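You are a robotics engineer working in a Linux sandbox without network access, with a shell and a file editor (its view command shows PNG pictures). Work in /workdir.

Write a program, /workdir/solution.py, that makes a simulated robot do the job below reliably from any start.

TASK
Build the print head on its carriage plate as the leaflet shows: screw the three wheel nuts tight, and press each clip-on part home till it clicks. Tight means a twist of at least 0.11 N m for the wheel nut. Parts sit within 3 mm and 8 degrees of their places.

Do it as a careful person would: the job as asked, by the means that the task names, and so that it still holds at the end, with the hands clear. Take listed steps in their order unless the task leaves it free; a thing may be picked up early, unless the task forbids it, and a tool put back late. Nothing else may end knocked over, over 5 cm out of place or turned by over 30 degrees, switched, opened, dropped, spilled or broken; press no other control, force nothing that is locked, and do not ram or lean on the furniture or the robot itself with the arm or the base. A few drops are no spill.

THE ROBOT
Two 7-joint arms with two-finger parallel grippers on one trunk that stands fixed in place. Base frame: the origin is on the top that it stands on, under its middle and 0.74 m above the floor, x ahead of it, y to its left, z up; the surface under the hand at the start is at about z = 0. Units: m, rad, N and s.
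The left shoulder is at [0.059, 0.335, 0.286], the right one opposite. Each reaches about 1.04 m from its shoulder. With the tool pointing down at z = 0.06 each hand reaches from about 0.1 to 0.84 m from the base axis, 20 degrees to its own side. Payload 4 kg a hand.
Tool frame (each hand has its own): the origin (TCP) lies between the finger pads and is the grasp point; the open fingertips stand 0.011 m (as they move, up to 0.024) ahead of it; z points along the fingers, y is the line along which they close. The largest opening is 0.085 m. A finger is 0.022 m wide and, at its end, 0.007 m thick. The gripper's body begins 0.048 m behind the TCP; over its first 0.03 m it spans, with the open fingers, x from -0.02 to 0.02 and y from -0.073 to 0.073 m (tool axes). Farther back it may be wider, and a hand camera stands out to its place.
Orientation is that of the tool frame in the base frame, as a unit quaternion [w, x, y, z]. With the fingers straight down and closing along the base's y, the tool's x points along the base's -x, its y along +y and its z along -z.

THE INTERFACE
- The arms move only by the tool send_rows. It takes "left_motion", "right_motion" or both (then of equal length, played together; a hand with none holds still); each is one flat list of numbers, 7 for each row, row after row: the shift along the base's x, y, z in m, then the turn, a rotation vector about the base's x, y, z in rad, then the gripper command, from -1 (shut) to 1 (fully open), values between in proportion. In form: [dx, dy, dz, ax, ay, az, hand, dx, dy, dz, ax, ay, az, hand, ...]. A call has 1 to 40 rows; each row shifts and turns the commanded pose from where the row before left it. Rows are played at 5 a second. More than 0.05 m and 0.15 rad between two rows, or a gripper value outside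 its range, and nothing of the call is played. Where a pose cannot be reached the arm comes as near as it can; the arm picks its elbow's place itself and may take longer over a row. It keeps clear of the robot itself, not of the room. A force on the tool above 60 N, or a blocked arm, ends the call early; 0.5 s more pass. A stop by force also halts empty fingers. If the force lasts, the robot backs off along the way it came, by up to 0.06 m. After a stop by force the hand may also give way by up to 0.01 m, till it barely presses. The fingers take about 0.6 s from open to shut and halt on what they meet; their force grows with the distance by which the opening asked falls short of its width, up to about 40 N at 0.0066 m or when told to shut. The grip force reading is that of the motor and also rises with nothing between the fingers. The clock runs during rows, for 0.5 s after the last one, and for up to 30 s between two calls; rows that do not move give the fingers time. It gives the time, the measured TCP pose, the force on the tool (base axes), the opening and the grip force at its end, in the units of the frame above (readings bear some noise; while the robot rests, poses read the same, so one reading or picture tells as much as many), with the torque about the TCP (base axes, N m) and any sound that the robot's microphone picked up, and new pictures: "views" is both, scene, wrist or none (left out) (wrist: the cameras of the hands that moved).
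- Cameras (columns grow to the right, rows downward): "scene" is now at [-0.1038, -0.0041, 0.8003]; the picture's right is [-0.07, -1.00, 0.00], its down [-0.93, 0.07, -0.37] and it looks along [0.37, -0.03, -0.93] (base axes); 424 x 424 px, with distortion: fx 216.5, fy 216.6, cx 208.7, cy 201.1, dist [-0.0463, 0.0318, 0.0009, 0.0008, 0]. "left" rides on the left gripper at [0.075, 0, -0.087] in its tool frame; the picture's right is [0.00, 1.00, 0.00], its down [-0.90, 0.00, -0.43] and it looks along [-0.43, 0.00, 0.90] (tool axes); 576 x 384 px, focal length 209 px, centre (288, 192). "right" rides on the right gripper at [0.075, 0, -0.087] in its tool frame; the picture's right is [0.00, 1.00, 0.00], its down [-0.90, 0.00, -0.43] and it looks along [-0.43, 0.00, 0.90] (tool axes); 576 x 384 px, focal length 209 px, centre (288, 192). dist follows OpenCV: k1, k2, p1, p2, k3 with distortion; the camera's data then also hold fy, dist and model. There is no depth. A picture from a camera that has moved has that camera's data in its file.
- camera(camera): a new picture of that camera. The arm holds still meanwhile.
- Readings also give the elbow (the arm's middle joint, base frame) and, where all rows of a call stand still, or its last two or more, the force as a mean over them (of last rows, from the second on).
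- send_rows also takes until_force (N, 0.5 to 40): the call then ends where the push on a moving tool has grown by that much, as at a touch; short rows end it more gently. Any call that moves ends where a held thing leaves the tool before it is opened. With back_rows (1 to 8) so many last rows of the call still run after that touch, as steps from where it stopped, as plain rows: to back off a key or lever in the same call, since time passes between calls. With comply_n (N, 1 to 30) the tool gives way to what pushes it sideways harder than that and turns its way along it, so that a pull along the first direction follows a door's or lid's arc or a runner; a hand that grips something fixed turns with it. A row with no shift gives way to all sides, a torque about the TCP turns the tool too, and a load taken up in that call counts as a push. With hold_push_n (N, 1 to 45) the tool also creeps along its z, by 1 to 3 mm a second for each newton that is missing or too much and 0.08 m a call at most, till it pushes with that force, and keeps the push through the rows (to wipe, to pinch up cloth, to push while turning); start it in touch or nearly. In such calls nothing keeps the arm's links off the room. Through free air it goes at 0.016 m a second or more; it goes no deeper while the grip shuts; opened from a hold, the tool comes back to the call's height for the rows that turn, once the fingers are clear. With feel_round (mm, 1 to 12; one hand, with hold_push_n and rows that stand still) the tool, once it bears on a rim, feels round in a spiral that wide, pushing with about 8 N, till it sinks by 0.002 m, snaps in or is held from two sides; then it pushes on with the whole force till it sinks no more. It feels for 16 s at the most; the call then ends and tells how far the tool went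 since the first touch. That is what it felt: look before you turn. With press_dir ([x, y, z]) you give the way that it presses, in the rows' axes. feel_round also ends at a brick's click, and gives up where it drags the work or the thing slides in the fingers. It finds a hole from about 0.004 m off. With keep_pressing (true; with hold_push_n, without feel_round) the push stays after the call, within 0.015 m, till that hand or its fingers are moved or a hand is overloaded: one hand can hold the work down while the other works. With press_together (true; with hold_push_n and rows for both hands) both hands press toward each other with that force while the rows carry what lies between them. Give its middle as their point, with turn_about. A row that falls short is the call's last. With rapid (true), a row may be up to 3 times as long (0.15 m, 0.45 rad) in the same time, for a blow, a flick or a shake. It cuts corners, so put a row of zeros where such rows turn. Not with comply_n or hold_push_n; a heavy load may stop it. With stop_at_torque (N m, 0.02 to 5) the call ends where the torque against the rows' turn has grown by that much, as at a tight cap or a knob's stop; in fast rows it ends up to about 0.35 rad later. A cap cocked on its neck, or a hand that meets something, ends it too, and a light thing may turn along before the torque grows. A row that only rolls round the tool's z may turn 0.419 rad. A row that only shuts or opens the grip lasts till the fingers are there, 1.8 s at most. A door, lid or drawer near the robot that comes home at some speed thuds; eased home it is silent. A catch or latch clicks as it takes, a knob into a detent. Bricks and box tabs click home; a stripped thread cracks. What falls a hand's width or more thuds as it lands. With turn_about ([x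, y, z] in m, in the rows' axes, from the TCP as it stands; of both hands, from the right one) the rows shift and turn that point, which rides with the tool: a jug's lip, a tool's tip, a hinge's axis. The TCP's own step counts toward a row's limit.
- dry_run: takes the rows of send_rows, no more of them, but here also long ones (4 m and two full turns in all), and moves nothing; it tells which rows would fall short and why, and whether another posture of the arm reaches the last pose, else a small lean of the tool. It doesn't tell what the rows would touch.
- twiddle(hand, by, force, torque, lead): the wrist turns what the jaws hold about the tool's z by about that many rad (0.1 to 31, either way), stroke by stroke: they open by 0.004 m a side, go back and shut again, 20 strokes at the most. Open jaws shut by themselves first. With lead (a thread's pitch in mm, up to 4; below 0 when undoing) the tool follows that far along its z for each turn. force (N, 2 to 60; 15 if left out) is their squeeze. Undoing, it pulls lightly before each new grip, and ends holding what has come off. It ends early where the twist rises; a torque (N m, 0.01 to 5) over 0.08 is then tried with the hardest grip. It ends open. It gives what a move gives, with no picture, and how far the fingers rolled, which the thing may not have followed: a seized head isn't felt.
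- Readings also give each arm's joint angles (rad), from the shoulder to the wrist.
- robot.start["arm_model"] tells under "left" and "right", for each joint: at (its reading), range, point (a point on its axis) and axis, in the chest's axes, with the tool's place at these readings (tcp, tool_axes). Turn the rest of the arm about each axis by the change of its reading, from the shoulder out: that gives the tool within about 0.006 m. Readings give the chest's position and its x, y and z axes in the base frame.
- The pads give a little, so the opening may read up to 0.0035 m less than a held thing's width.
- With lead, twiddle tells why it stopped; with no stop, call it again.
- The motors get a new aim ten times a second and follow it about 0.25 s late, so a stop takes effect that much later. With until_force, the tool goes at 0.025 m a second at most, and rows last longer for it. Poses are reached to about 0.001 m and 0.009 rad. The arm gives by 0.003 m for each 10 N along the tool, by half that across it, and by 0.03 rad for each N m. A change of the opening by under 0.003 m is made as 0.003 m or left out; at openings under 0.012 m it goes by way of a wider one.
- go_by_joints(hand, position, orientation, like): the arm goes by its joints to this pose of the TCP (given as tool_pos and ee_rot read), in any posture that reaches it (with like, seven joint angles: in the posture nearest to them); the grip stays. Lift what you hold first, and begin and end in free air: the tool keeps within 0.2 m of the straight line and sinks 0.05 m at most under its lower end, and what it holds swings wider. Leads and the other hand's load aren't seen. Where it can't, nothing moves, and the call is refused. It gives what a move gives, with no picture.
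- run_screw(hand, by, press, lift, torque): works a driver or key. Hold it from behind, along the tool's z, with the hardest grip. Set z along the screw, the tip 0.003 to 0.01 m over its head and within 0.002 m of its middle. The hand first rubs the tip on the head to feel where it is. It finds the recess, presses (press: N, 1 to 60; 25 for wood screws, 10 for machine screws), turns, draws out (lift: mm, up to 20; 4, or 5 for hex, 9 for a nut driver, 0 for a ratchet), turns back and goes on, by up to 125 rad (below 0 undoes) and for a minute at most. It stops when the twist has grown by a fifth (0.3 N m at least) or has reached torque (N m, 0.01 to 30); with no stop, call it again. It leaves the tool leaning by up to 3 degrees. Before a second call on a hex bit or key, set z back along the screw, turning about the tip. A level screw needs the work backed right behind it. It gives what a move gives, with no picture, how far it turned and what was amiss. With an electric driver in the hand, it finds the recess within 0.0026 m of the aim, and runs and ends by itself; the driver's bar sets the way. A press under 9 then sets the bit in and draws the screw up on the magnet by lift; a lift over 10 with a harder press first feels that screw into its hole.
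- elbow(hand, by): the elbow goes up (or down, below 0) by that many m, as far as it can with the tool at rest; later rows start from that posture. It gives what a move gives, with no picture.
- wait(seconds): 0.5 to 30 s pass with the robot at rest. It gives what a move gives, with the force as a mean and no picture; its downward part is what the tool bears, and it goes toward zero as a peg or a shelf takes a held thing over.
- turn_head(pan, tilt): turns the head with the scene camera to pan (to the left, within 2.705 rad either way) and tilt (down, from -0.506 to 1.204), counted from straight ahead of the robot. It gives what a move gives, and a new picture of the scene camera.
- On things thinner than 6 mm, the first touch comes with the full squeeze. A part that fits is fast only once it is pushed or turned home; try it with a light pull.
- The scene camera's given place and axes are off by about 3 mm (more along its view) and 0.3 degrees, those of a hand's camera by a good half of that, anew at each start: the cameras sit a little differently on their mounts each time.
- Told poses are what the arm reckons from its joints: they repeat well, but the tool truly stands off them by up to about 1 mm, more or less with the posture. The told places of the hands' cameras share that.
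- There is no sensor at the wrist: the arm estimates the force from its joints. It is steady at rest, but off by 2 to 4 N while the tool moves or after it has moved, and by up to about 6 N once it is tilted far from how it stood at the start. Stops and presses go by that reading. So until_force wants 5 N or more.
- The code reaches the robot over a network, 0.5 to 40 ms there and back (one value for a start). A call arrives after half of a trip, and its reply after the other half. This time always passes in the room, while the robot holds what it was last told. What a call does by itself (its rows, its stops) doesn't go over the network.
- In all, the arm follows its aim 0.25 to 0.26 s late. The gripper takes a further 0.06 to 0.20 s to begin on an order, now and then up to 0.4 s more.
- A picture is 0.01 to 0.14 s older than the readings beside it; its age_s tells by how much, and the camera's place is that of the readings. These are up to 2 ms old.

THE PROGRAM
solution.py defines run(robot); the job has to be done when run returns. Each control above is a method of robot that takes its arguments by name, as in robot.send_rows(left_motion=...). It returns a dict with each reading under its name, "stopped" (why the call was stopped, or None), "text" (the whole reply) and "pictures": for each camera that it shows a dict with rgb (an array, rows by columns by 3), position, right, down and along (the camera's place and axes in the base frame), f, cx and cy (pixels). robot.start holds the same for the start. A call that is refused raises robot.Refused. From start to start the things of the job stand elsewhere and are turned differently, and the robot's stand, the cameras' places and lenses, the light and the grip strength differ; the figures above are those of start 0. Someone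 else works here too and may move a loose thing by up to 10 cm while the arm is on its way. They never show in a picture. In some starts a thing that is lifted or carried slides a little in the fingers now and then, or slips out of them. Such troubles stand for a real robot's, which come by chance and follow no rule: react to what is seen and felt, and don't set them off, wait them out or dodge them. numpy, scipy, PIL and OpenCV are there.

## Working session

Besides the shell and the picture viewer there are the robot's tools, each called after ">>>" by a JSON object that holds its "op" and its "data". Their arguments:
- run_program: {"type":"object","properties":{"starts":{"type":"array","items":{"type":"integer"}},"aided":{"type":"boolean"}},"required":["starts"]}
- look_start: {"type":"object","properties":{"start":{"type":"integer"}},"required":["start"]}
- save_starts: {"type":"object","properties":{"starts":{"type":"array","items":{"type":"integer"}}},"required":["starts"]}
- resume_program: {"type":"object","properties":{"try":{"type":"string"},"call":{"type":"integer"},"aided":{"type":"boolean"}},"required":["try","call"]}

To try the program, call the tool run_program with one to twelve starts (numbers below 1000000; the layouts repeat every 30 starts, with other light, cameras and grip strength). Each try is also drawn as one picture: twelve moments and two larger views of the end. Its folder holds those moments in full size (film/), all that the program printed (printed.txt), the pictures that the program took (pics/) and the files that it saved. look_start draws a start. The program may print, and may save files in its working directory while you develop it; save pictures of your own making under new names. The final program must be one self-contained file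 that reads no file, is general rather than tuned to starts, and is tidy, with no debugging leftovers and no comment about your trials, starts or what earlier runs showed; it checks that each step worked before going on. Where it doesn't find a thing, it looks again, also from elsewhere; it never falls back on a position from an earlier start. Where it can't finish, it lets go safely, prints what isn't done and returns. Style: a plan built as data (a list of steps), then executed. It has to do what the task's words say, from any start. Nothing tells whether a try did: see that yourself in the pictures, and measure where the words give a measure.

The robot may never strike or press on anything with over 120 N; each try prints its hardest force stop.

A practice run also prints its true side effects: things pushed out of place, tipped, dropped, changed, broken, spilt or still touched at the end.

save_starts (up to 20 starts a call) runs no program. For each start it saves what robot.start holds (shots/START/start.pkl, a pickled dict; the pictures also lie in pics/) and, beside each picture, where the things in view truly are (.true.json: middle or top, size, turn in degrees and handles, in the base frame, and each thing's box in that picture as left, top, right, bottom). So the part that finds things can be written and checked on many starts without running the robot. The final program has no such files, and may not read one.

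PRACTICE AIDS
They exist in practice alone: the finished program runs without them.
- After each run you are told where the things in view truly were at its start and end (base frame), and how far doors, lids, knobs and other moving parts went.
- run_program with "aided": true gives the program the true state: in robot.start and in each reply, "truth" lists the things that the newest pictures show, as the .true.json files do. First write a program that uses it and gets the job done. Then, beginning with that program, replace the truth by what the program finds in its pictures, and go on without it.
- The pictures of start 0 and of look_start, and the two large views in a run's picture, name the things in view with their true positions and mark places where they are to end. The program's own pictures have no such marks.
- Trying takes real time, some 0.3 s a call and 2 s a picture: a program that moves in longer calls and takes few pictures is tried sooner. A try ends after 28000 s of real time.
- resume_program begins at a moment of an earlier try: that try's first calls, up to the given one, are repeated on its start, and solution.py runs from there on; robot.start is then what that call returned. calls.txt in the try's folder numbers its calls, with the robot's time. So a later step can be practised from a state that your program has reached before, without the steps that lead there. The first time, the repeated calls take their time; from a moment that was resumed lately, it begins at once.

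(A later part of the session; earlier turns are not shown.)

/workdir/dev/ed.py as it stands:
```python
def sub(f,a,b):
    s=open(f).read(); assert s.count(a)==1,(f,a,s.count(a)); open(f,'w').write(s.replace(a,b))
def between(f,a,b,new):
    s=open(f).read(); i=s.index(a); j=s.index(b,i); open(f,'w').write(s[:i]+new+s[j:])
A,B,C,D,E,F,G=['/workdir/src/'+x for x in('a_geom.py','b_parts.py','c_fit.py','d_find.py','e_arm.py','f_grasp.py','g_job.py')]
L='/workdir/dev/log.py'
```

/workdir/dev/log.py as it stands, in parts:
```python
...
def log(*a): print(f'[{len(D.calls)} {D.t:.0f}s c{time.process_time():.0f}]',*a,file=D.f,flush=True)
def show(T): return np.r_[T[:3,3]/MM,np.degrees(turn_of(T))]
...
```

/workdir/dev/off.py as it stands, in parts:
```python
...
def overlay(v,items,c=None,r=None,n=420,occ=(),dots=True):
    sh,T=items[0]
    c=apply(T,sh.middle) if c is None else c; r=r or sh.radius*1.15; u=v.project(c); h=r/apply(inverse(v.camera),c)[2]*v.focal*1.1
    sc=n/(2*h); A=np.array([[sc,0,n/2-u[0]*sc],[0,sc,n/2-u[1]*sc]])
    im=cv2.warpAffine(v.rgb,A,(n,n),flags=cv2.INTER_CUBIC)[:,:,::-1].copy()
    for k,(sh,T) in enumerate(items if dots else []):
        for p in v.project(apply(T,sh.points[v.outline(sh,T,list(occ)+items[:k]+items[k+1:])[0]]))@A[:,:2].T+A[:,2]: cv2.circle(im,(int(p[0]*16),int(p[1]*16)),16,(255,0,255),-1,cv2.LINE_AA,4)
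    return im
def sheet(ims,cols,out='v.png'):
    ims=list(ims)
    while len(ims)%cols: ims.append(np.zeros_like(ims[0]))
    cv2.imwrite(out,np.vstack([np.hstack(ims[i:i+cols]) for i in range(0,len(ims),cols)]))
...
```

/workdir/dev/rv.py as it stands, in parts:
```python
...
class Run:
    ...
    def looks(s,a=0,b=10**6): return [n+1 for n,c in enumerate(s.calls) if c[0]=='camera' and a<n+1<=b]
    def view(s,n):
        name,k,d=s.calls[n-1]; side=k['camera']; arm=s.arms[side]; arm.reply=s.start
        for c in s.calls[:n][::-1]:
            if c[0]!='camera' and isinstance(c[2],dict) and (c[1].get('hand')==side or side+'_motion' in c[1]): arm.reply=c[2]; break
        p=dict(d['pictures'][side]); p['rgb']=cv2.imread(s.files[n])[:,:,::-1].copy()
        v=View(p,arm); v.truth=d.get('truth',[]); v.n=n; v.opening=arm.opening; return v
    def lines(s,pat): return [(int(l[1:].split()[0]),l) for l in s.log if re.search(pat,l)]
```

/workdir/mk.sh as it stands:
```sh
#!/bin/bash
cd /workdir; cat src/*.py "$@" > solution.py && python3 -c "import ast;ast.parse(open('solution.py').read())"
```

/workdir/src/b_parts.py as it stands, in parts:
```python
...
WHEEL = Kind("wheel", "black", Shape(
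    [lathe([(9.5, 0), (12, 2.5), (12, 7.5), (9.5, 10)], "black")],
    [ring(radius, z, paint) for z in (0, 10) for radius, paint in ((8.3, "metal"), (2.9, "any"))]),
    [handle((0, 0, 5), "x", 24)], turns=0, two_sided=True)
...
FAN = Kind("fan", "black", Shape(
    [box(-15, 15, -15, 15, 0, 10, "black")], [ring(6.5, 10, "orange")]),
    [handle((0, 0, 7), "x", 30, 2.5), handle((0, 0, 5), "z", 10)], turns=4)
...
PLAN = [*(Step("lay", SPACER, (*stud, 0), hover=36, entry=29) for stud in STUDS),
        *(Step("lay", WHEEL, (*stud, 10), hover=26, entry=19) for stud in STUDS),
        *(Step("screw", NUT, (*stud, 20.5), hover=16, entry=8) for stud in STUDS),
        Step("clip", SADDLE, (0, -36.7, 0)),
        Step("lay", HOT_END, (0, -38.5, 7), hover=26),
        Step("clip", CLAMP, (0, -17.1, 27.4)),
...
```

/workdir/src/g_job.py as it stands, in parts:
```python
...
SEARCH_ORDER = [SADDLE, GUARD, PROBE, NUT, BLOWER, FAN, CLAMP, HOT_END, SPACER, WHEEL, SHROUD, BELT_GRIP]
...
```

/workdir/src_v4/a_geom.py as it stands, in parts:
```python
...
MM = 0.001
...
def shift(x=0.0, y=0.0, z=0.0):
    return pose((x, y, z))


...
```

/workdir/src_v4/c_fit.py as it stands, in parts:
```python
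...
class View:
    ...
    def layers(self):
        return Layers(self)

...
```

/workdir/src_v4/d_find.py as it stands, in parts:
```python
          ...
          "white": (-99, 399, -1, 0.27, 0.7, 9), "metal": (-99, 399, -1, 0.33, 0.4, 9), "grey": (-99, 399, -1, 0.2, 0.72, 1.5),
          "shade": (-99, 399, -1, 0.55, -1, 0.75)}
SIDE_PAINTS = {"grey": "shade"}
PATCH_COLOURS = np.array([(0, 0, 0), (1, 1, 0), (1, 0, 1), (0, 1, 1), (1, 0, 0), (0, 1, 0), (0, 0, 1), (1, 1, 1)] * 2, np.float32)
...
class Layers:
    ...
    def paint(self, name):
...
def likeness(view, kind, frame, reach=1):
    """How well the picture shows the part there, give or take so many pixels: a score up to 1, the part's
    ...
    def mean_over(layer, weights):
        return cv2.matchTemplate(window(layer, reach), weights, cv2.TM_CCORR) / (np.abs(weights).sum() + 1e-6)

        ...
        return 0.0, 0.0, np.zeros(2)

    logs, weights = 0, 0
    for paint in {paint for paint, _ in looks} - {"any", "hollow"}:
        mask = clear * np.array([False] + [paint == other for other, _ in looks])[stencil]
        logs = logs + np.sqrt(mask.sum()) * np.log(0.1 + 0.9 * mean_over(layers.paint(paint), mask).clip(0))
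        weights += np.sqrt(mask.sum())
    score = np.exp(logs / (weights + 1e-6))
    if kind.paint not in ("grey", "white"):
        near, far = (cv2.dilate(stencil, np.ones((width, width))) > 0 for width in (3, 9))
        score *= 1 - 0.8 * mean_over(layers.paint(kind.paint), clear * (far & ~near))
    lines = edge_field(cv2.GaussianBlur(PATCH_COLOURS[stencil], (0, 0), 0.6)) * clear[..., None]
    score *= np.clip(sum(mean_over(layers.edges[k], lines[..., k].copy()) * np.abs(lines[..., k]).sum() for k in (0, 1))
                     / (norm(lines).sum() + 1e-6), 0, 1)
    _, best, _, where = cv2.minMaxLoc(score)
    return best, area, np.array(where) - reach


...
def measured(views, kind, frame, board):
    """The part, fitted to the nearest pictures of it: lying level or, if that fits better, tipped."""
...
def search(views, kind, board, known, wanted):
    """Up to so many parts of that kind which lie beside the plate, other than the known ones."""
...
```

>>> {"op": "run_program", "data": {"starts": [67,55,60,68], "aided": true}}

```text
start 67: the program ran to its end; ended at 1378 s after 527 calls; force stops 1, the hardest at 65 N; side effects: none; picture: runs/018_start67/film.png
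truly, at the start (base frame, m): carriage wheel middle [0.318, 0.135, 0.014], turned -90.0 degrees; carriage wheel middle [0.324, 0.208, 0.014], turned 13.0 degrees; carriage wheel middle [0.302, 0.272, 0.014], turned -46.0 degrees; hot end middle [0.238, -0.177, 0.02], turned 1.0 degrees; wheel nut middle [0.403, 0.317, 0.016], turned -151.0 degrees; wheel nut middle [0.373, 0.146, 0.016], turned -94.0 degrees; wheel nut middle [0.352, 0.386, 0.01], turned -165.0 degrees; hot end saddle middle [0.269, -0.13, 0.025], turned -90.0 degrees; hot end clamp middle [0.187, -0.279, 0.006], turned 56.0 degrees; fan shroud middle [0.368, -0.135, 0.028], turned -90.0 degrees; hot end fan middle [0.371, -0.185, 0.014], turned -83.0 degrees; fan guard middle [0.3, -0.328, 0.014], turned 80.0 degrees; bed probe middle [0.44, 0.254, 0.017], turned -42.0 degrees; part blower middle [0.393, -0.268, 0.016], turned 147.0 degrees; belt grip middle [0.466, 0.131, 0.017], turned -84.0 degrees; belt grip middle [0.429, -0.088, 0.017], turned -164.0 degrees
truly, at the end (base frame, m): wheel spacer middle [0.337, 0.006, 0.018], turned 16.0 degrees; carriage wheel middle [0.377, -0.03, 0.028], turned -4.0 degrees; wheel spacer middle [0.377, -0.03, 0.018], turned 25.0 degrees; carriage wheel middle [0.337, 0.006, 0.028], turned -65.0 degrees; wheel nut middle [0.377, -0.03, 0.041], turned -110.0 degrees; wheel nut middle [0.337, 0.005, 0.041], turned 162.0 degrees; hot end saddle middle [0.281, 0.005, 0.029], turned -90.0 degrees; fan shroud middle [0.276, 0.005, 0.032], turned -91.0 degrees; fan guard middle [0.276, 0.005, 0.056], turned 180.0 degrees; part blower middle [0.27, -0.04, 0.02], turned -90.0 degrees; belt grip middle [0.335, -0.051, 0.021], turned -90.0 degrees; belt grip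 middle [0.334, 0.061, 0.021], turned -90.0 degrees; yellow filament refill middle [0.653, -0.525, 0.075], turned -95.0 degrees; purple filament refill middle [0.653, -0.525, 0.025], turned -87.0 degrees; spiral vase middle [0.683, 0.47, 0.035], turned 90.0 degrees; spiral vase middle [0.668, 0.565, 0.058], turned 90.0 degrees
The print head is built.
sim 1378s real 2602s cpu 60s rss 436 calls 527 []

start 55: the program ran to its end; ended at 1410 s after 546 calls; force stops 0; side effects: none; picture: runs/018_start55/film.png
truly, at the start (base frame, m): wheel spacer middle [0.268, 0.186, 0.014], turned 165.0 degrees; carriage wheel middle [0.318, 0.135, 0.014], turned -90.0 degrees; carriage wheel middle [0.081, 0.175, 0.005], turned -174.0 degrees; wheel spacer middle [0.255, 0.311, 0.014], turned 113.0 degrees; carriage wheel middle [0.383, 0.287, 0.014], turned -75.0 degrees; hot end middle [0.27, -0.138, 0.02], turned 9.0 degrees; wheel nut middle [0.509, 0.23, 0.01], turned -89.0 degrees; wheel nut middle [0.411, 0.234, 0.016], turned -111.0 degrees; wheel nut middle [0.317, 0.249, 0.016], turned 55.0 degrees; hot end saddle middle [0.1, -0.211, 0.016], turned -133.0 degrees; hot end clamp middle [0.244, -0.325, 0.015], turned 153.0 degrees; fan shroud middle [0.368, -0.135, 0.028], turned -90.0 degrees; hot end fan middle [0.336, -0.195, 0.014], turned 27.0 degrees; fan guard middle [0.362, -0.279, 0.014], turned 167.0 degrees; bed probe middle [0.447, 0.3, 0.017], turned 108.0 degrees; part blower middle [0.438, -0.324, 0.016], turned 176.0 degrees
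truly, at the end (base frame, m): wheel spacer middle [0.376, -0.03, 0.018], turned 153.0 degrees; carriage wheel middle [0.376, -0.03, 0.028], turned -104.0 degrees; carriage wheel middle [0.336, 0.005, 0.028], turned -144.0 degrees; wheel spacer middle [0.336, 0.005, 0.018], turned 81.0 degrees; wheel nut middle [0.336, 0.005, 0.041], turned -153.0 degrees; wheel nut middle [0.376, -0.03, 0.041], turned 26.0 degrees; hot end saddle middle [0.28, 0.005, 0.029], turned -90.0 degrees; fan shroud middle [0.275, 0.005, 0.032], turned -90.0 degrees; fan guard middle [0.275, 0.005, 0.056], turned -90.0 degrees; bed probe middle [0.269, 0.055, 0.021], turned -90.0 degrees; part blower middle [0.27, -0.041, 0.02], turned -90.0 degrees; belt grip middle [0.334, -0.051, 0.021], turned 90.0 degrees; belt grip middle [0.334, 0.061, 0.021], turned -90.0 degrees; yellow filament refill middle [0.653, -0.525, 0.075], turned -95.0 degrees; purple filament refill middle [0.653, -0.525, 0.025], turned -87.0 degrees; spiral vase middle [0.683, 0.47, 0.035], turned 90.0 degrees
The print head is built.
sim 1410s real 2595s cpu 63s rss 435 calls 546 ['slid clamp', 'no mount clamp', 'slid blower', 'no mount blower']

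start 60: the program ran to its end; ended at 1303 s after 466 calls; force stops 0; side effects: none; picture: runs/018_start60/film.png
truly, at the start (base frame, m): wheel spacer middle [0.258, 0.135, 0.014], turned -90.0 degrees; carriage wheel middle [0.249, 0.196, 0.014], turned -36.0 degrees; carriage wheel middle [0.323, 0.205, 0.014], turned -117.0 degrees; carriage wheel middle [0.364, 0.294, 0.014], turned 140.0 degrees; hot end middle [0.245, -0.134, 0.02], turned -21.0 degrees; wheel nut middle [0.344, -0.146, 0.016], turned -38.0 degrees; wheel nut middle [0.429, 0.254, 0.016], turned 101.0 degrees; wheel nut middle [0.402, 0.339, 0.016], turned -25.0 degrees; hot end saddle middle [0.142, -0.115, 0.016], turned -88.0 degrees; hot end clamp middle [0.229, -0.315, 0.015], turned 87.0 degrees; fan shroud middle [0.298, -0.362, 0.023], turned 103.0 degrees; hot end fan middle [0.357, 0.128, 0.014], turned 159.0 degrees; fan guard middle [0.328, -0.275, 0.014], turned -82.0 degrees; bed probe middle [0.39, 0.201, 0.017], turned 46.0 degrees; part blower middle [0.451, -0.278, 0.016], turned -41.0 degrees; belt grip middle [0.431, -0.159, 0.017], turned -114.0 degrees
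truly, at the end (base frame, m): carriage wheel middle [0.336, 0.005, 0.028], turned -62.0 degrees; wheel spacer middle [0.376, -0.03, 0.018], turned -65.0 degrees; carriage wheel middle [0.376, -0.031, 0.028], turned -130.0 degrees; carriage wheel middle [0.376, 0.04, 0.028], turned 95.0 degrees; hot end middle [0.279, 0.004, 0.031], turned -90.0 degrees; wheel nut middle [0.376, 0.04, 0.041], turned -24.0 degrees; wheel nut middle [0.376, -0.03, 0.041], turned 114.0 degrees; wheel nut middle [0.336, 0.005, 0.041], turned -92.0 degrees; hot end saddle middle [0.28, 0.005, 0.029], turned -90.0 degrees; hot end clamp middle [0.301, 0.005, 0.046], turned 90.0 degrees; fan shroud middle [0.275, 0.005, 0.032], turned 90.0 degrees; hot end fan middle [0.275, 0.005, 0.052], turned 180.0 degrees; fan guard middle [0.275, 0.005, 0.056], turned 0.0 degrees; bed probe middle [0.269, 0.055, 0.021], turned -90.0 degrees; part blower middle [0.269, -0.041, 0.02], turned -90.0 degrees; belt grip middle [0.334, 0.061, 0.021], turned -90.0 degrees
The print head is built.
sim 1303s real 2384s cpu 60s rss 431 calls 466 []

start 68: the program ran to its end; ended at 1473 s after 579 calls; force stops 0; side effects: none; picture: runs/018_start68/film.png
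truly, at the start (base frame, m): wheel spacer middle [0.285, 0.196, 0.014], turned 0.0 degrees; carriage wheel middle [0.32, 0.145, 0.014], turned 8.0 degrees; wheel spacer middle [0.314, 0.195, 0.014], turned -60.0 degrees; carriage wheel middle [0.074, 0.14, 0.005], turned -10.0 degrees; wheel spacer middle [0.238, 0.259, 0.014], turned -30.0 degrees; carriage wheel middle [0.299, 0.346, 0.014], turned -174.0 degrees; hot end middle [0.076, -0.129, 0.011], turned -178.0 degrees; wheel nut middle [0.284, 0.286, 0.016], turned 7.0 degrees; wheel nut middle [0.417, 0.3, 0.016], turned 52.0 degrees; wheel nut middle [0.425, 0.232, 0.016], turned 100.0 degrees; hot end saddle middle [0.245, -0.139, 0.025], turned -34.0 degrees; hot end clamp middle [0.151, -0.287, 0.006], turned 112.0 degrees; fan shroud middle [0.439, -0.24, 0.028], turned -70.0 degrees; hot end fan middle [0.375, -0.313, 0.014], turned 58.0 degrees; fan guard middle [0.305, -0.24, 0.014], turned -135.0 degrees; bed probe middle [0.361, 0.299, 0.017], turned -96.0 degrees
truly, at the end (base frame, m): wheel spacer middle [0.376, -0.03, 0.018], turned -27.0 degrees; carriage wheel middle [0.377, 0.04, 0.028], turned 12.0 degrees; carriage wheel middle [0.376, -0.03, 0.028], turned 35.0 degrees; carriage wheel middle [0.336, 0.005, 0.028], turned 123.0 degrees; hot end middle [0.279, 0.005, 0.031], turned -90.0 degrees; wheel nut middle [0.336, 0.005, 0.041], turned -23.0 degrees; wheel nut middle [0.376, 0.04, 0.041], turned 13.0 degrees; wheel nut middle [0.376, -0.03, 0.041], turned 71.0 degrees; hot end saddle middle [0.28, 0.005, 0.029], turned -90.0 degrees; hot end clamp middle [0.301, 0.005, 0.046], turned 90.0 degrees; fan shroud middle [0.275, 0.005, 0.032], turned -90.0 degrees; hot end fan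 middle [0.275, 0.005, 0.052], turned 90.0 degrees; fan guard middle [0.275, 0.005, 0.056], turned -90.0 degrees; bed probe middle [0.269, 0.055, 0.021], turned -90.0 degrees; part blower middle [0.27, -0.041, 0.02], turned -90.0 degrees; belt grip middle [0.334, -0.051, 0.021], turned 90.0 degrees
The print head is built.
sim 1473s real 2707s cpu 70s rss 432 calls 579 ['slid nut', 'no mount nut', 'no mount saddle', 'the guard has slipped out of the fingers']
```

```bash
cd /workdir; export OPENBLAS_NUM_THREADS=1; grep -n -B8 -A6 "~.*force" runs/018_start67/log.txt | sed 's/  */ /g' | cut -c1-260 | head -40; awk '/===== 9/,/===== 10/' runs/018_start68/log.txt | sed 's/  */ /g' | cut -c1-150; cat dev/r1.py; grep -n "found wheel" runs/017_start19/log.txt
```

```text
181-[260 955s c39] hold [-0.16 0.13 0.02] y 0.13 agree 0.52/248 like 0.62
182-[261 956s c39] width 0.0268 joints [ 1.18 0.68 0.07 1.59 -0.05 0.87 -1.1 ]
183-[263 958s c39] hold [-0.15 -0.27 0.02] y -0.13 agree 0.50/243 like 0.57
184-[263 958s c39] seat [ 0.25 0.1 -0.01 0. 0. 0.17]
185-[265 961s c39] touch rel [ 0.24 -0.05 1.11] F [-0.9 2.7 -1.9] clicks 0 w 0.0268
186-[267 963s c39] press 25 peak 18.1 rel [ 0.74 -0.15 1.11] F [-1.3 3.2 0. ] clicks 0 w 0.0268
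187-[271 968s c39] touch rel [0.84 0.25 9.81] F [-1.4 1.9 0.2] clicks 0 w 0.0128
188-[271 968s c39] touch_top 0.04
189:[273 971s c39] ~ send_rows heard: snap | stops so far: 1, the hardest at 65 N | stopped in row 4 (left hand): the force on the tool passed its limit at 65 N (the readings are from after the stop); the commanded pose is now the measured one
190-[274 972s c39] ~ send_rows stops so far: 1, the hardest at 65 N
191-[274 972s c39] press 54 peak 0.1 rel [ 2.84 -1.75 3.31] F [-1. 3.3 -0.6] clicks 1 w 0.0131
192-[275 973s c39] ~ send_rows stops so far: 1, the hardest at 65 N
193-[275 973s c39] ===== 10 hot end
194-[276 976s c39] ~ send_rows stops so far: 1, the hardest at 65 N
195-[277 976s c41] examined hot end [ 237.18 -178.28 20.03] up [0. 0. 1.] score 0.43 moved 0.8 | truth off [ 0.18 -1.28 0.03] yaw -0 tilt 0
[246 929s c34] ===== 9 saddle
[257 953s c34] looked around 4
[257 953s c38] examined saddle [ 243.71 -139.65 24.65] up [-0. -0. 1.] score 0.64 moved 1.4 | truth off [-1.29 -0.65 -0.35] yaw -0 tilt 0
[257 953s c38] take right direct cost 2.5 lean 0 slide 0.0 depth 3.0 w 27 open 39
[259 967s c38] lower True [ 0.1 -0.37 0.75] turn [ 0.13 -0.29 0.16]
[260 967s c38] take look 0.56 area 4745
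[262 968s c38] hold [ 0.28 -0.16 0.01] y -0.16 agree 0.50/248 like 0.61
[263 969s c38] width 0.0268 joints [ 0.57 0.31 -0.28 2.36 0.18 0.49 -0.02]
[265 972s c38] hold [0. 0.67 0.01] y 0.52 agree 0.44/247 like 0.55
[265 972s c38] seat [ 0.41 0.3 0. -0. 0. 0.14]
[267 975s c38] touch rel [0.11 0.27 6.03] F [0.2 0.5 1.8] clicks 0 w 0.0268
[269 977s c38] press 25 peak 17.3 rel [0.41 0.47 5.23] F [0.1 0.9 1.9] clicks 0 w 0.0268
[271 979s c38] touch rel [0.61 0.47 5.33] F [-0.5 1. 3.3] clicks 0 w 0.0268
[273 981s c38] press 25 peak 19.6 rel [0.51 0.07 5.23] F [-0.5 1.2 4. ] clicks 0 w 0.0268
[275 983s c38] touch rel [-0.39 -0.03 5.23] F [-0.6 1.2 3.4] clicks 0 w 0.0268
[277 985s c38] press 25 peak 19.1 rel [-0.29 -0.03 5.13] F [0.1 2. 4.3] clicks 0 w 0.0268
[279 987s c38] touch rel [-0.19 -0.83 5.03] F [-1.1 4.1 2.4] clicks 0 w 0.0268
[281 989s c38] press 25 peak 19.3 rel [-0.19 -0.83 4.93] F [0.3 4.4 3.7] clicks 0 w 0.0268
[283 991s c38] touch rel [-0.09 0.27 5.23] F [-0.7 1.2 2.1] clicks 0 w 0.0268
[285 993s c38] press 25 peak 18.7 rel [-0.19 0.27 4.83] F [-1.5 1.1 3.9] clicks 0 w 0.0268
[287 996s c38] touch rel [0.91 0.17 4.93] F [-0.9 1.2 3.2] clicks 0 w 0.0268
[289 998s c38] press 25 peak 20.2 rel [0.81 0.27 4.83] F [-1.2 0.7 5. ] clicks 0 w 0.0268
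[291 1000s c38] touch rel [-0.59 0.27 4.63] F [-0.6 2. 2.4] clicks 0 w 0.0268
[293 1002s c38] press 25 peak 19.6 rel [-0.69 0.07 4.43] F [0. 3. 3.3] clicks 0 w 0.0268
[295 1003s c38] touch rel [ 2.31 -0.73 7.13] F [-1.4 1.9 1.4] clicks 0 w 0.0268
[297 1005s c38] press 25 peak 18.4 rel [ 1.41 -0.33 5.43] F [-2.6 2.9 1.8] clicks 0 w 0.0268
[299 1007s c38] touch rel [-2.29 0.47 8.53] F [-1.1 1.3 1.5] clicks 0 w 0.0268
[301 1009s c38] press 25 peak 14.6 rel [-1.99 0.47 5.73] F [-1. 1.8 1.9] clicks 0 w 0.0268
[302 1010s c39] !! no mount saddle
[302 1010s c39] set down
[304 1016s c39] lower True [-0.77 -0.55 1.88] turn [ 0.01 -0. 0.01]
[306 1018s c39] at saddle [ 357.29 -154.5 24.8 ] up [-0. -0. 1.] score 0.30
[314 1034s c39] looked around 4
[314 1034s c43] examined saddle [ 356.93 -154.43 24.7 ] up [-0. -0. 1.] score 0.63 moved 0.4 | truth off [-1.07 -0.43 -0.3 ] yaw 0 tilt 0
[314 1034s c43] take right direct cost 0.7 lean -0 slide 0.0 depth 3.0 w 27 open 39
[316 1044s c43] lower True [ 0.91 -0.56 -0.3 ] turn [-0.09 0.02 0.08]
[319 1046s c43] hold [-0.1 -0.31 0.02] y -0.31 agree 0.59/233 like 0.55
[320 1047s c43] width 0.0268 joints [-0.02 0.55 -0.75 2.12 0.59 0.7 1.59]
[322 1050s c43] hold [ 0.35 -0.06 0.03] y -0.37 agree 0.55/233 like 0.41
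[322 1050s c43] seat [ 0.51 -0.47 -0. 0. -0. -0.02]
[324 1053s c43] touch rel [0.4 0.02 0.84] F [0.8 1.1 1.2] clicks 0 w 0.0268
[326 1055s c43] press 25 peak 21.8 rel [1.1 0.12 0.94] F [0.6 1.9 3.2] clicks 0 w 0.0268
[330 1060s c43] touch rel [-1.1 0.02 9.54] F [-2. 1.2 1.8] clicks 0 w 0.0128
[330 1060s c43] touch_top -0.07
[333 1064s c43] press 54 peak 40.7 rel [-1.1 0.22 8.14] F [-2. 1.8 4.4] clicks 1 w 0.0128
[334 1065s c43] ===== 10 hot end
exec(open('/workdir/dev/rv.py').read())
# usage: r1.py RUN n:x,y,z,r ...
R=Run(sys.argv[1]); ims=[]
for a in sys.argv[2:]:
    if ':' not in a and '_' in a: R=Run(a); continue
    n,c=a.split(':'); c=np.array(c.split(','),float)*MM
    ims.append(overlay(R.view(int(n)),[(SPACER.shape,np.eye(4))],c=c[:3],r=c[3],n=400,dots=False))
sheet(ims,4)
19:[36 75s c19] found wheel [298.66 242.53  13.78] up [-0. -0.  1.] score 0.68
20:[36 75s c19] found wheel [355.43 335.75  13.78] up [0. 0. 1.] score 0.66
21:[36 75s c19] found wheel [143.31 301.18   5.05] up [0. 0. 1.] score 0.43
```

```bash
cd /workdir; export OPENBLAS_NUM_THREADS=1; python3 - <<'E'
exec(open('/workdir/dev/rv.py').read())
R=Run('017_start19'); ns=R.looks(124,143); print(ns)
b=R.arms['left'].board; ims=[]
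for n in ns:
    v=R.view(n); F=shift(0.144,0.3008,0)
    p=measured([v],WHEEL,F,b); print(n,show(p.frame),p.score,likeness(v,WHEEL,p.frame),v.arm.table_colour)
    ims.append(overlay(v,[(WHEEL.shape,p.frame)],r=0.04,n=300,dots=False))
sheet(ims,4)
E
```

```text
[126, 129, 133, 135, 137, 139, 142]
126 [144.01 301.18  -0.02   0.    -0.    -0.25] 0.39174389839172363 (0.39174389839172363, 632.0, array([0, 0])) [139.48 145.3  150.07]
129 [145.46 300.    -0.01   0.01   0.02  -5.56] 0.1351911574602127 (0.1351911574602127, 648.0, array([-1,  0])) [139.48 145.3  150.07]
133 [143.55 300.91  -0.01   0.    -0.    -2.37] 0.2901248633861542 (0.2901248633861542, 411.0, array([0, 0])) [139.48 145.3  150.07]
135 [143.86 300.5   -0.01   0.     0.    -0.74] 0.301376074552536 (0.301376074552536, 395.0, array([0, 0])) [139.48 145.3  150.07]
137 [143.74 300.75  -0.01   0.     0.    -2.19] 0.2854419946670532 (0.2854419946670532, 408.0, array([0, 0])) [139.48 145.3  150.07]
139 [143.95 300.21  -0.01   0.     0.     2.3 ] 0.1683124452829361 (0.1683124452829361, 506.0, array([0, 0])) [139.48 145.3  150.07]
142 [145.29 299.05  -0.04  -0.01  -0.     4.73] 0.19800332188606265 (0.19800332188606262, 733.0, array([0, 0])) [139.48 145.3  150.07]
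```

View /workdir/v.png

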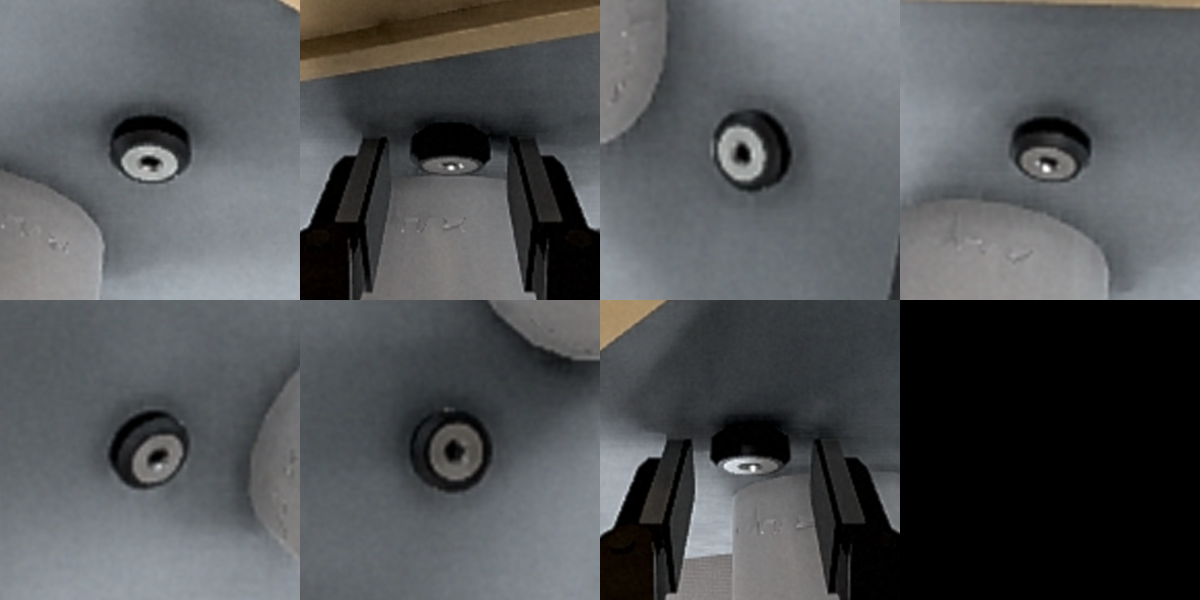

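```bash
cd /workdir; export OPENBLAS_NUM_THREADS=1; cat dev/b7.py; cat > dev/e1.py <<'E'
exec(open('/workdir/dev/ed.py').read())
sub(D,'''"shade": (-99, 399, -1, 0.55, -1, 0.75)}
SIDE_PAINTS = {"grey": "shade"}''','''"shade": (-99, 399, -1, 0.55, -1, 0.75), "soot": (-99, 399, -1, 2, -1, 0.42)}
SIDE_PAINTS = {"grey": "shade"}                                     # how upright faces look, where that differs
BORDER_PAINTS = {"black": "soot", "grey": None, "white": None}      # what must not go on past a part's outline''')
sub(D,'''    if kind.paint not in ("grey", "white"):
''','''    if border := BORDER_PAINTS.get(kind.paint, kind.paint):
''')
sub(D,'mean_over(layers.paint(kind.paint), clear * (far','mean_over(layers.paint(border), clear * (far')
E
cat > dev/t6.py <<'E'
exec(open('/workdir/dev/rv.py').read())
# survey of logged runs: scores of true black parts, and of the best false one
for r in sys.argv[1:]:
    R=Run(r); n0=R.lines('=====')[0][0]; V=[R.view(n) for n in R.looks(0,n0)]; b=R.arms['left'].board
    known=[]; out=[]
    for k in SEARCH_ORDER:
        want=sum(st.kind is k for st in PLAN); f=search(V,k,b,known,want); known+=f
        if k.paint=='black': out.append(k.name+' '+' '.join('%.2f'%p.score for p in f))
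    S0=SURE; SURE=0.15
    for k in (FAN,WHEEL):
        f=search(V,k,b,known,1); out.append('false '+k.name+' '+' '.join('%.2f %s'%(p.score,(p.place/MM).round()) for p in f))
    SURE=S0; print(r,*out,sep=' | ',flush=True)
E
RUNS="017_start19 017_start17 018_start68 018_start55 015_start15 015_start23"; cp src/d_find.py /tmp/d_old.py; python3 dev/t6.py $RUNS; python3 dev/e1.py; echo; python3 dev/t6.py $RUNS
```

```text
exec(open('dev/off.py').read())
ORDER=[SADDLE,GUARD,PROBE,NUT,BLOWER,FAN,CLAMP,HOT_END,SPACER,WHEEL,SHROUD,BELT_GRIP]; CNT={SPACER:3,WHEEL:3,NUT:3,BELT_GRIP:2}
for s in map(int,sys.argv[1:]):
    V,T=load(s); t0=time.time()
    B=find_board(V); t=[t for t in T if t['name']=='carriage plate'][0]; print('==',s,end='')
    W=[v for v in V if norm(v.tool[:2,3]-B[:2,3])<0.01]; 
    B=calibrate(V,B)
    known=[]
    for k in ORDER:
        t0=time.time(); ps=search(V,k,B,known,CNT.get(k,1)); out=[]; n=0
        for p in ps:
            if any(p.overlaps(o) for o in known): continue
            ts=[t for t in T if BYNAME.get(t['name']) is k]; t=min(ts,key=lambda t:norm(p.place-t['centre'])) if ts else None
            d=norm(p.place-t['centre'])/MM if t else 999; tilt=np.degrees(np.arccos(np.clip(p.frame[2,2],-1,1)))
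            if d<8:
                e=wrap(np.radians(t['yaw']-np.degrees(np.arctan2(p.frame[1,0],p.frame[0,0])))*k.turns)/max(k.turns,1)
                out.append(f"{p.score:.2f}"+(f"(d{d:.1f} y{np.degrees(e):.0f} t{tilt:.0f}/{t['tilt']})" if d>3 or abs(e)>0.06 or abs(tilt-t['tilt'])>3 or tilt>3 else ''))
            else: out.append(f"X{p.score:.2f}@{p.place[0]:.2f},{p.place[1]:.2f}")
            n+=1
            if n<=CNT.get(k,1): known.append(p)
        print('',k.name[:3],f'[{time.time()-t0:.0f}]'*(time.time()-t0>3),' '.join(out[:CNT.get(k,1)+2]),'MISSING' if n<CNT.get(k,1) else '',end=';')
    print()
017_start19 | fan 0.70 | wheel 0.68 0.66 0.42 | false fan  | false wheel 
017_start17 | fan 0.73 | wheel 0.75 0.72 0.64 | false fan  | false wheel 
018_start68 | fan 0.69 | wheel 0.72 0.66 0.65 | false fan  | false wheel 
018_start55 | fan 0.70 | wheel 0.76 0.74 0.59 | false fan  | false wheel 
015_start15 | fan 0.67 | wheel 0.70 0.65 0.56 | false fan  | false wheel 
015_start23 | fan 0.69 | wheel 0.69 0.68 0.59 | false fan  | false wheel 

017_start19 | fan 0.70 | wheel 0.68 0.67 0.60 | false fan  | false wheel 
017_start17 | fan 0.73 | wheel 0.75 0.72 0.64 | false fan  | false wheel 
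018_start68 | fan 0.69 | wheel 0.72 0.71 0.66 | false fan  | false wheel 
018_start55 | fan 0.70 | wheel 0.76 0.74 0.63 | false fan  | false wheel 
015_start15 | fan 0.67 | wheel 0.71 0.68 0.65 | false fan  | false wheel 
015_start23 | fan 0.70 | wheel 0.69 0.68 0.59 | false fan  | false wheel 
```

```bash
cd /workdir; grep -c BORDER_PAINTS src/d_find.py; cat > dev/s3.py <<'E'
import glob,re,sys,collections
low=collections.defaultdict(list)
for f in sorted(glob.glob('runs/0*/log.txt')):
    if int(f[5:8])<int(sys.argv[1]) or f[5:8]=='016': continue
    kind=None
    for l in open(f):
        n=l[1:].split()[0] if l.startswith('[') else ''
        if m:=re.search(r'===== \d+ (.*)',l): kind=m[1]
        if m:=re.search(r'(found|examined) (.*?) \[.*score ([\d.]+)',l): low[m[1],m[2]].append((float(m[3]),f[6:8]+':'+f[14:-8]+'@'+n))
        if m:=re.search(r'(shows_on) look ([\d.]+)',l): low[m[1],kind].append((float(m[2]),f[6:8]+':'+f[14:-8]+'@'+n))
for k in sorted(low): print(*k,*('%.2f(%s)'%x for x in sorted(low[k])[:3]))
E
python3 dev/s3.py 14
```

```text
2
examined belt grip 0.37(15:29@480) 0.40(18:67@506) 0.42(17:3@474)
examined blower 0.51(14:14@402) 0.57(14:27@436) 0.59(15:28@407)
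examined clamp 0.70(18:67@305) 0.71(15:28@288) 0.72(15:25@399)
examined fan 0.59(15:23@478) 0.59(15:23@495) 0.63(14:14@364)
examined guard 0.66(14:14@386) 0.68(15:23@528) 0.70(15:15@425)
examined hot end 0.43(15:15@290) 0.43(15:28@256) 0.43(18:67@277)
examined nut 0.53(15:25@226) 0.53(18:67@204) 0.54(18:55@206)
examined probe 0.44(14:10@457) 0.58(14:10@474) 0.58(17:19@485)
examined saddle 0.53(15:25@279) 0.55(15:28@221) 0.55(18:55@259)
examined shroud 0.51(18:60@308) 0.53(15:15@365) 0.53(17:4@345)
examined spacer 0.38(15:17@38) 0.38(17:17@38) 0.44(14:27@85)
examined wheel 0.25(17:19@139) 0.32(14:27@160) 0.39(17:19@126)
found belt grip 0.43(15:15@36) 0.46(15:17@36) 0.46(17:4@36)
found blower 0.60(15:29@36) 0.60(15:3@36) 0.61(17:17@36)
found clamp 0.53(14:14@36) 0.53(18:68@36) 0.57(18:67@36)
found fan 0.63(15:28@36) 0.66(14:10@36) 0.67(15:15@36)
found guard 0.65(14:23@36) 0.66(14:27@36) 0.66(15:23@36)
found hot end 0.39(15:28@36) 0.39(17:19@36) 0.40(14:14@36)
found nut 0.45(15:29@36) 0.50(14:14@36) 0.51(18:67@36)
found probe 0.51(14:10@36) 0.57(17:4@36) 0.57(18:67@36)
found saddle 0.54(14:14@36) 0.58(17:4@36) 0.59(14:10@36)
found shroud 0.35(14:23@36) 0.35(15:23@36) 0.39(18:60@36)
found spacer 0.39(14:23@36) 0.40(17:17@36) 0.40(17:3@36)
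found wheel 0.32(14:27@36) 0.43(15:19@36) 0.43(17:19@36)
shows_on hot end 0.43(18:60@255) 0.44(14:10@318) 0.44(15:15@320)
shows_on spacer 0.31(18:55@70) 0.32(14:14@51) 0.32(14:23@52)
shows_on wheel 0.54(14:27@124) 0.54(17:17@191) 0.55(17:17@175)
```

```bash
cd /workdir; ./mk.sh dev/log.py
```

```text
(no output)
```

>>> {"op": "run_program", "data": {"starts": [61,62,65,66], "aided": true}}

```text
start 61: the program ran to its end; ended at 3689 s after 1371 calls; force stops 0; side effects: none; picture: runs/019_start61/film.png
truly, at the start (base frame, m): carriage wheel middle [0.268, 0.185, 0.014], turned -90.0 degrees; wheel spacer middle [0.208, 0.24, 0.014], turned -90.0 degrees; carriage wheel middle [0.268, 0.24, 0.014], turned -90.0 degrees; wheel spacer middle [0.176, 0.298, 0.014], turned 26.0 degrees; carriage wheel middle [0.356, 0.377, 0.014], turned 35.0 degrees; hot end middle [0.216, -0.145, 0.02], turned -90.0 degrees; wheel nut middle [0.253, 0.306, 0.016], turned 166.0 degrees; wheel nut middle [0.316, 0.327, 0.016], turned -65.0 degrees; wheel nut middle [0.323, 0.162, 0.016], turned -87.0 degrees; hot end saddle middle [0.219, -0.08, 0.025], turned -90.0 degrees; hot end clamp middle [0.066, -0.224, 0.006], turned 140.0 degrees; fan shroud middle [0.298, -0.095, 0.028], turned -39.0 degrees; hot end fan middle [0.318, -0.155, 0.014], turned -100.0 degrees; fan guard middle [0.276, -0.247, 0.014], turned -103.0 degrees; bed probe middle [0.235, 0.383, 0.017], turned -15.0 degrees; part blower middle [0.348, -0.254, 0.016], turned 150.0 degrees
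truly, at the end (base frame, m): carriage wheel middle [0.326, 0.02, 0.028], turned -105.0 degrees; wheel spacer middle [0.325, 0.091, 0.018], turned -154.0 degrees; carriage wheel middle [0.286, 0.055, 0.028], turned -26.0 degrees; carriage wheel middle [0.325, 0.091, 0.028], turned -28.0 degrees; hot end middle [0.229, 0.055, 0.031], turned -89.0 degrees; wheel nut middle [0.286, 0.055, 0.041], turned 152.0 degrees; wheel nut middle [0.326, 0.02, 0.041], turned -110.0 degrees; wheel nut middle [0.326, 0.09, 0.041], turned -46.0 degrees; hot end saddle middle [0.23, 0.055, 0.029], turned -89.0 degrees; hot end clamp middle [0.066, -0.224, 0.006], turned 140.0 degrees; fan shroud middle [0.298, -0.095, 0.028], turned -39.0 degrees; hot end fan middle [0.318, -0.155, 0.014], turned -100.0 degrees; fan guard middle [0.276, -0.247, 0.014], turned -103.0 degrees; bed probe middle [0.235, 0.383, 0.017], turned -15.0 degrees; part blower middle [0.348, -0.254, 0.016], turned 150.0 degrees; belt grip middle [0.411, 0.2, 0.017], turned -133.0 degrees
Stopped: the clamp is not where it was.
Not done: clip the clamp, clip the shroud, clip the fan, clip the guard, clip the blower, clip the probe, clip the belt grip, clip the belt grip.
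sim 3689s real 5078s cpu 867s rss 658 calls 1371 ['the wheel is not between the fingers', 'the wheel is not where it was', 'the hot end has slipped out of the fingers', 'the clamp is not where it was', 'the clamp is not where it was', 'the clamp is not where it was', 'the clamp is not where it was', 'the clamp is not where it was', 'the clamp is not where it was', 'the clamp is not where it was', 'the clamp is not where it was', 'the clamp is not where it was', 'the clamp is not where it was', 'the clamp is not where it was', 'the clamp is not where it was', 'the clamp is not where it was', 'the clamp is not where it was']

start 62: the program ran to its end; ended at 1444 s after 538 calls; force stops 0; side effects: none; picture: runs/019_start62/film.png
truly, at the start (base frame, m): wheel spacer middle [0.258, 0.135, 0.014], turned -90.0 degrees; carriage wheel middle [0.305, 0.188, 0.014], turned -162.0 degrees; wheel spacer middle [0.236, 0.19, 0.014], turned 135.0 degrees; carriage wheel middle [0.145, 0.207, 0.005], turned 88.0 degrees; wheel spacer middle [0.254, 0.293, 0.014], turned 95.0 degrees; carriage wheel middle [0.358, 0.139, 0.014], turned -81.0 degrees; hot end middle [0.196, -0.151, 0.011], turned -177.0 degrees; wheel nut middle [0.433, 0.32, 0.016], turned 143.0 degrees; wheel nut middle [0.363, 0.319, 0.016], turned -1.0 degrees; wheel nut middle [0.369, 0.185, 0.016], turned -112.0 degrees; hot end saddle middle [0.253, -0.129, 0.025], turned 180.0 degrees; hot end clamp middle [0.162, -0.305, 0.006], turned 4.0 degrees; fan shroud middle [0.368, -0.135, 0.028], turned -90.0 degrees; hot end fan middle [0.457, -0.304, 0.014], turned 105.0 degrees; fan guard middle [0.326, -0.315, 0.014], turned 5.0 degrees; bed probe middle [0.302, 0.317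, 0.017], turned -73.0 degrees
truly, at the end (base frame, m): carriage wheel middle [0.377, -0.03, 0.028], turned -176.0 degrees; wheel spacer middle [0.376, -0.03, 0.018], turned 111.0 degrees; carriage wheel middle [0.337, 0.005, 0.028], turned 99.0 degrees; wheel spacer middle [0.337, 0.005, 0.018], turned 65.0 degrees; wheel nut middle [0.337, 0.005, 0.041], turned -69.0 degrees; wheel nut middle [0.377, -0.03, 0.041], turned -131.0 degrees; hot end saddle middle [0.281, 0.005, 0.029], turned -90.0 degrees; fan shroud middle [0.276, 0.005, 0.032], turned -90.0 degrees; fan guard middle [0.276, 0.005, 0.056], turned -180.0 degrees; bed probe middle [0.269, 0.055, 0.021], turned -90.0 degrees; part blower middle [0.27, -0.041, 0.02], turned -90.0 degrees; belt grip middle [0.334, 0.061, 0.021], turned 90.0 degrees; belt grip middle [0.335, -0.051, 0.021], turned 90.0 degrees; yellow filament refill middle [0.653, -0.525, 0.075], turned -95.0 degrees; purple filament refill middle [0.653, -0.525, 0.025], turned -87.0 degrees; spiral vase middle [0.683, 0.47, 0.035], turned 90.0 degrees
The print head is built.
sim 1444s real 2458s cpu 91s rss 441 calls 538 ['slid hot end', 'no mount hot end', 'slid guard', 'no mount guard', 'slid guard', 'no mount guard']

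start 65: the program ran to its end; ended at 1500 s after 552 calls; force stops 0; side effects: none; picture: runs/019_start65/film.png
truly, at the start (base frame, m): carriage wheel middle [0.122, 0.051, 0.005], turned -117.0 degrees; wheel spacer middle [0.298, 0.13, 0.014], turned 92.0 degrees; carriage wheel middle [0.324, 0.066, 0.014], turned 120.0 degrees; carriage wheel middle [0.455, 0.179, 0.014], turned 150.0 degrees; hot end middle [0.266, -0.295, 0.02], turned -90.0 degrees; wheel nut middle [0.376, 0.044, 0.016], turned 38.0 degrees; wheel nut middle [0.402, 0.147, 0.016], turned 172.0 degrees; wheel nut middle [0.413, 0.212, 0.016], turned 108.0 degrees; hot end saddle middle [0.235, -0.221, 0.025], turned 177.0 degrees; hot end clamp middle [0.147, -0.364, 0.006], turned -137.0 degrees; fan shroud middle [0.368, -0.219, 0.028], turned 176.0 degrees; hot end fan middle [0.368, -0.305, 0.014], turned -100.0 degrees; fan guard middle [0.311, -0.416, 0.014], turned 150.0 degrees; bed probe middle [0.319, 0.187, 0.017], turned -20.0 degrees; part blower middle [0.436, -0.345, 0.016], turned -12.0 degrees; belt grip middle [0.423, -0.014, 0.017], turned 127.0 degrees
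truly, at the end (base frame, m): wheel spacer middle [0.377, -0.131, 0.018], turned 158.0 degrees; carriage wheel middle [0.336, -0.095, 0.028], turned -122.0 degrees; wheel spacer middle [0.376, -0.061, 0.018], turned 78.0 degrees; carriage wheel middle [0.377, -0.061, 0.028], turned 110.0 degrees; wheel spacer middle [0.336, -0.095, 0.018], turned -161.0 degrees; carriage wheel middle [0.376, -0.131, 0.028], turned 145.0 degrees; hot end middle [0.28, -0.095, 0.031], turned -91.0 degrees; wheel nut middle [0.337, -0.095, 0.041], turned 24.0 degrees; wheel nut middle [0.377, -0.06, 0.041], turned 160.0 degrees; wheel nut middle [0.377, -0.13, 0.041], turned 46.0 degrees; hot end saddle middle [0.281, -0.095, 0.029], turned -90.0 degrees; hot end clamp middle [0.302, -0.095, 0.046], turned 90.0 degrees; fan shroud middle [0.276, -0.095, 0.032], turned -90.0 degrees; hot end fan middle [0.276, -0.095, 0.052], turned -90.0 degrees; fan guard middle [0.276, -0.095, 0.056], turned 90.0 degrees; bed probe middle [0.27, -0.045, 0.021], turned -90.0 degrees
The print head is built.
sim 1500s real 2555s cpu 115s rss 442 calls 552 ['missing spacer', 'the wheel has slipped out of the fingers', 'the nut has slipped out of the fingers', 'the hot end has slipped out of the fingers']

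start 66: the program ran to its end; ended at 1309 s after 486 calls; force stops 0; side effects: none; picture: runs/019_start66/film.png
truly, at the start (base frame, m): wheel spacer middle [0.258, 0.135, 0.014], turned -90.0 degrees; carriage wheel middle [0.318, 0.203, 0.014], turned 80.0 degrees; wheel spacer middle [0.243, 0.209, 0.014], turned -18.0 degrees; carriage wheel middle [0.429, 0.324, 0.014], turned 22.0 degrees; hot end middle [0.266, -0.195, 0.02], turned -90.0 degrees; wheel nut middle [0.307, 0.342, 0.016], turned 7.0 degrees; wheel nut middle [0.35, 0.337, 0.016], turned 162.0 degrees; wheel nut middle [0.434, 0.272, 0.016], turned -151.0 degrees; hot end saddle middle [0.269, -0.13, 0.025], turned -90.0 degrees; fan shroud middle [0.368, -0.135, 0.028], turned -90.0 degrees; hot end fan middle [0.304, -0.328, 0.014], turned -67.0 degrees; fan guard middle [0.355, -0.232, 0.014], turned 53.0 degrees; bed probe middle [0.38, 0.171, 0.017], turned -44.0 degrees; part blower middle [0.454, -0.275, 0.016], turned -24.0 degrees; belt grip middle [0.452, -0.096, 0.017], turned 58.0 degrees; belt grip middle [0.465, 0.01, 0.017], turned -144.0 degrees
truly, at the end (base frame, m): carriage wheel middle [0.376, -0.03, 0.028], turned 71.0 degrees; wheel spacer middle [0.376, -0.03, 0.018], turned -51.0 degrees; carriage wheel middle [0.336, 0.005, 0.028], turned 152.0 degrees; carriage wheel middle [0.376, 0.04, 0.028], turned -23.0 degrees; hot end middle [0.279, 0.005, 0.031], turned -90.0 degrees; wheel nut middle [0.336, 0.005, 0.041], turned -48.0 degrees; wheel nut middle [0.377, -0.03, 0.041], turned 89.0 degrees; wheel nut middle [0.376, 0.04, 0.041], turned -179.0 degrees; hot end saddle middle [0.28, 0.005, 0.029], turned -90.0 degrees;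 hot end clamp middle [0.301, 0.005, 0.046], turned 90.0 degrees; fan shroud middle [0.275, 0.005, 0.032], turned -90.0 degrees; hot end fan middle [0.275, 0.005, 0.052], turned 0.0 degrees; fan guard middle [0.275, 0.005, 0.056], turned 90.0 degrees; bed probe middle [0.269, 0.055, 0.021], turned -90.0 degrees; part blower middle [0.27, -0.041, 0.02], turned -90.0 degrees; belt grip middle [0.335, -0.051, 0.021], turned -90.0 degrees
The print head is built.
sim 1309s real 2212s cpu 52s rss 441 calls 486 []
```

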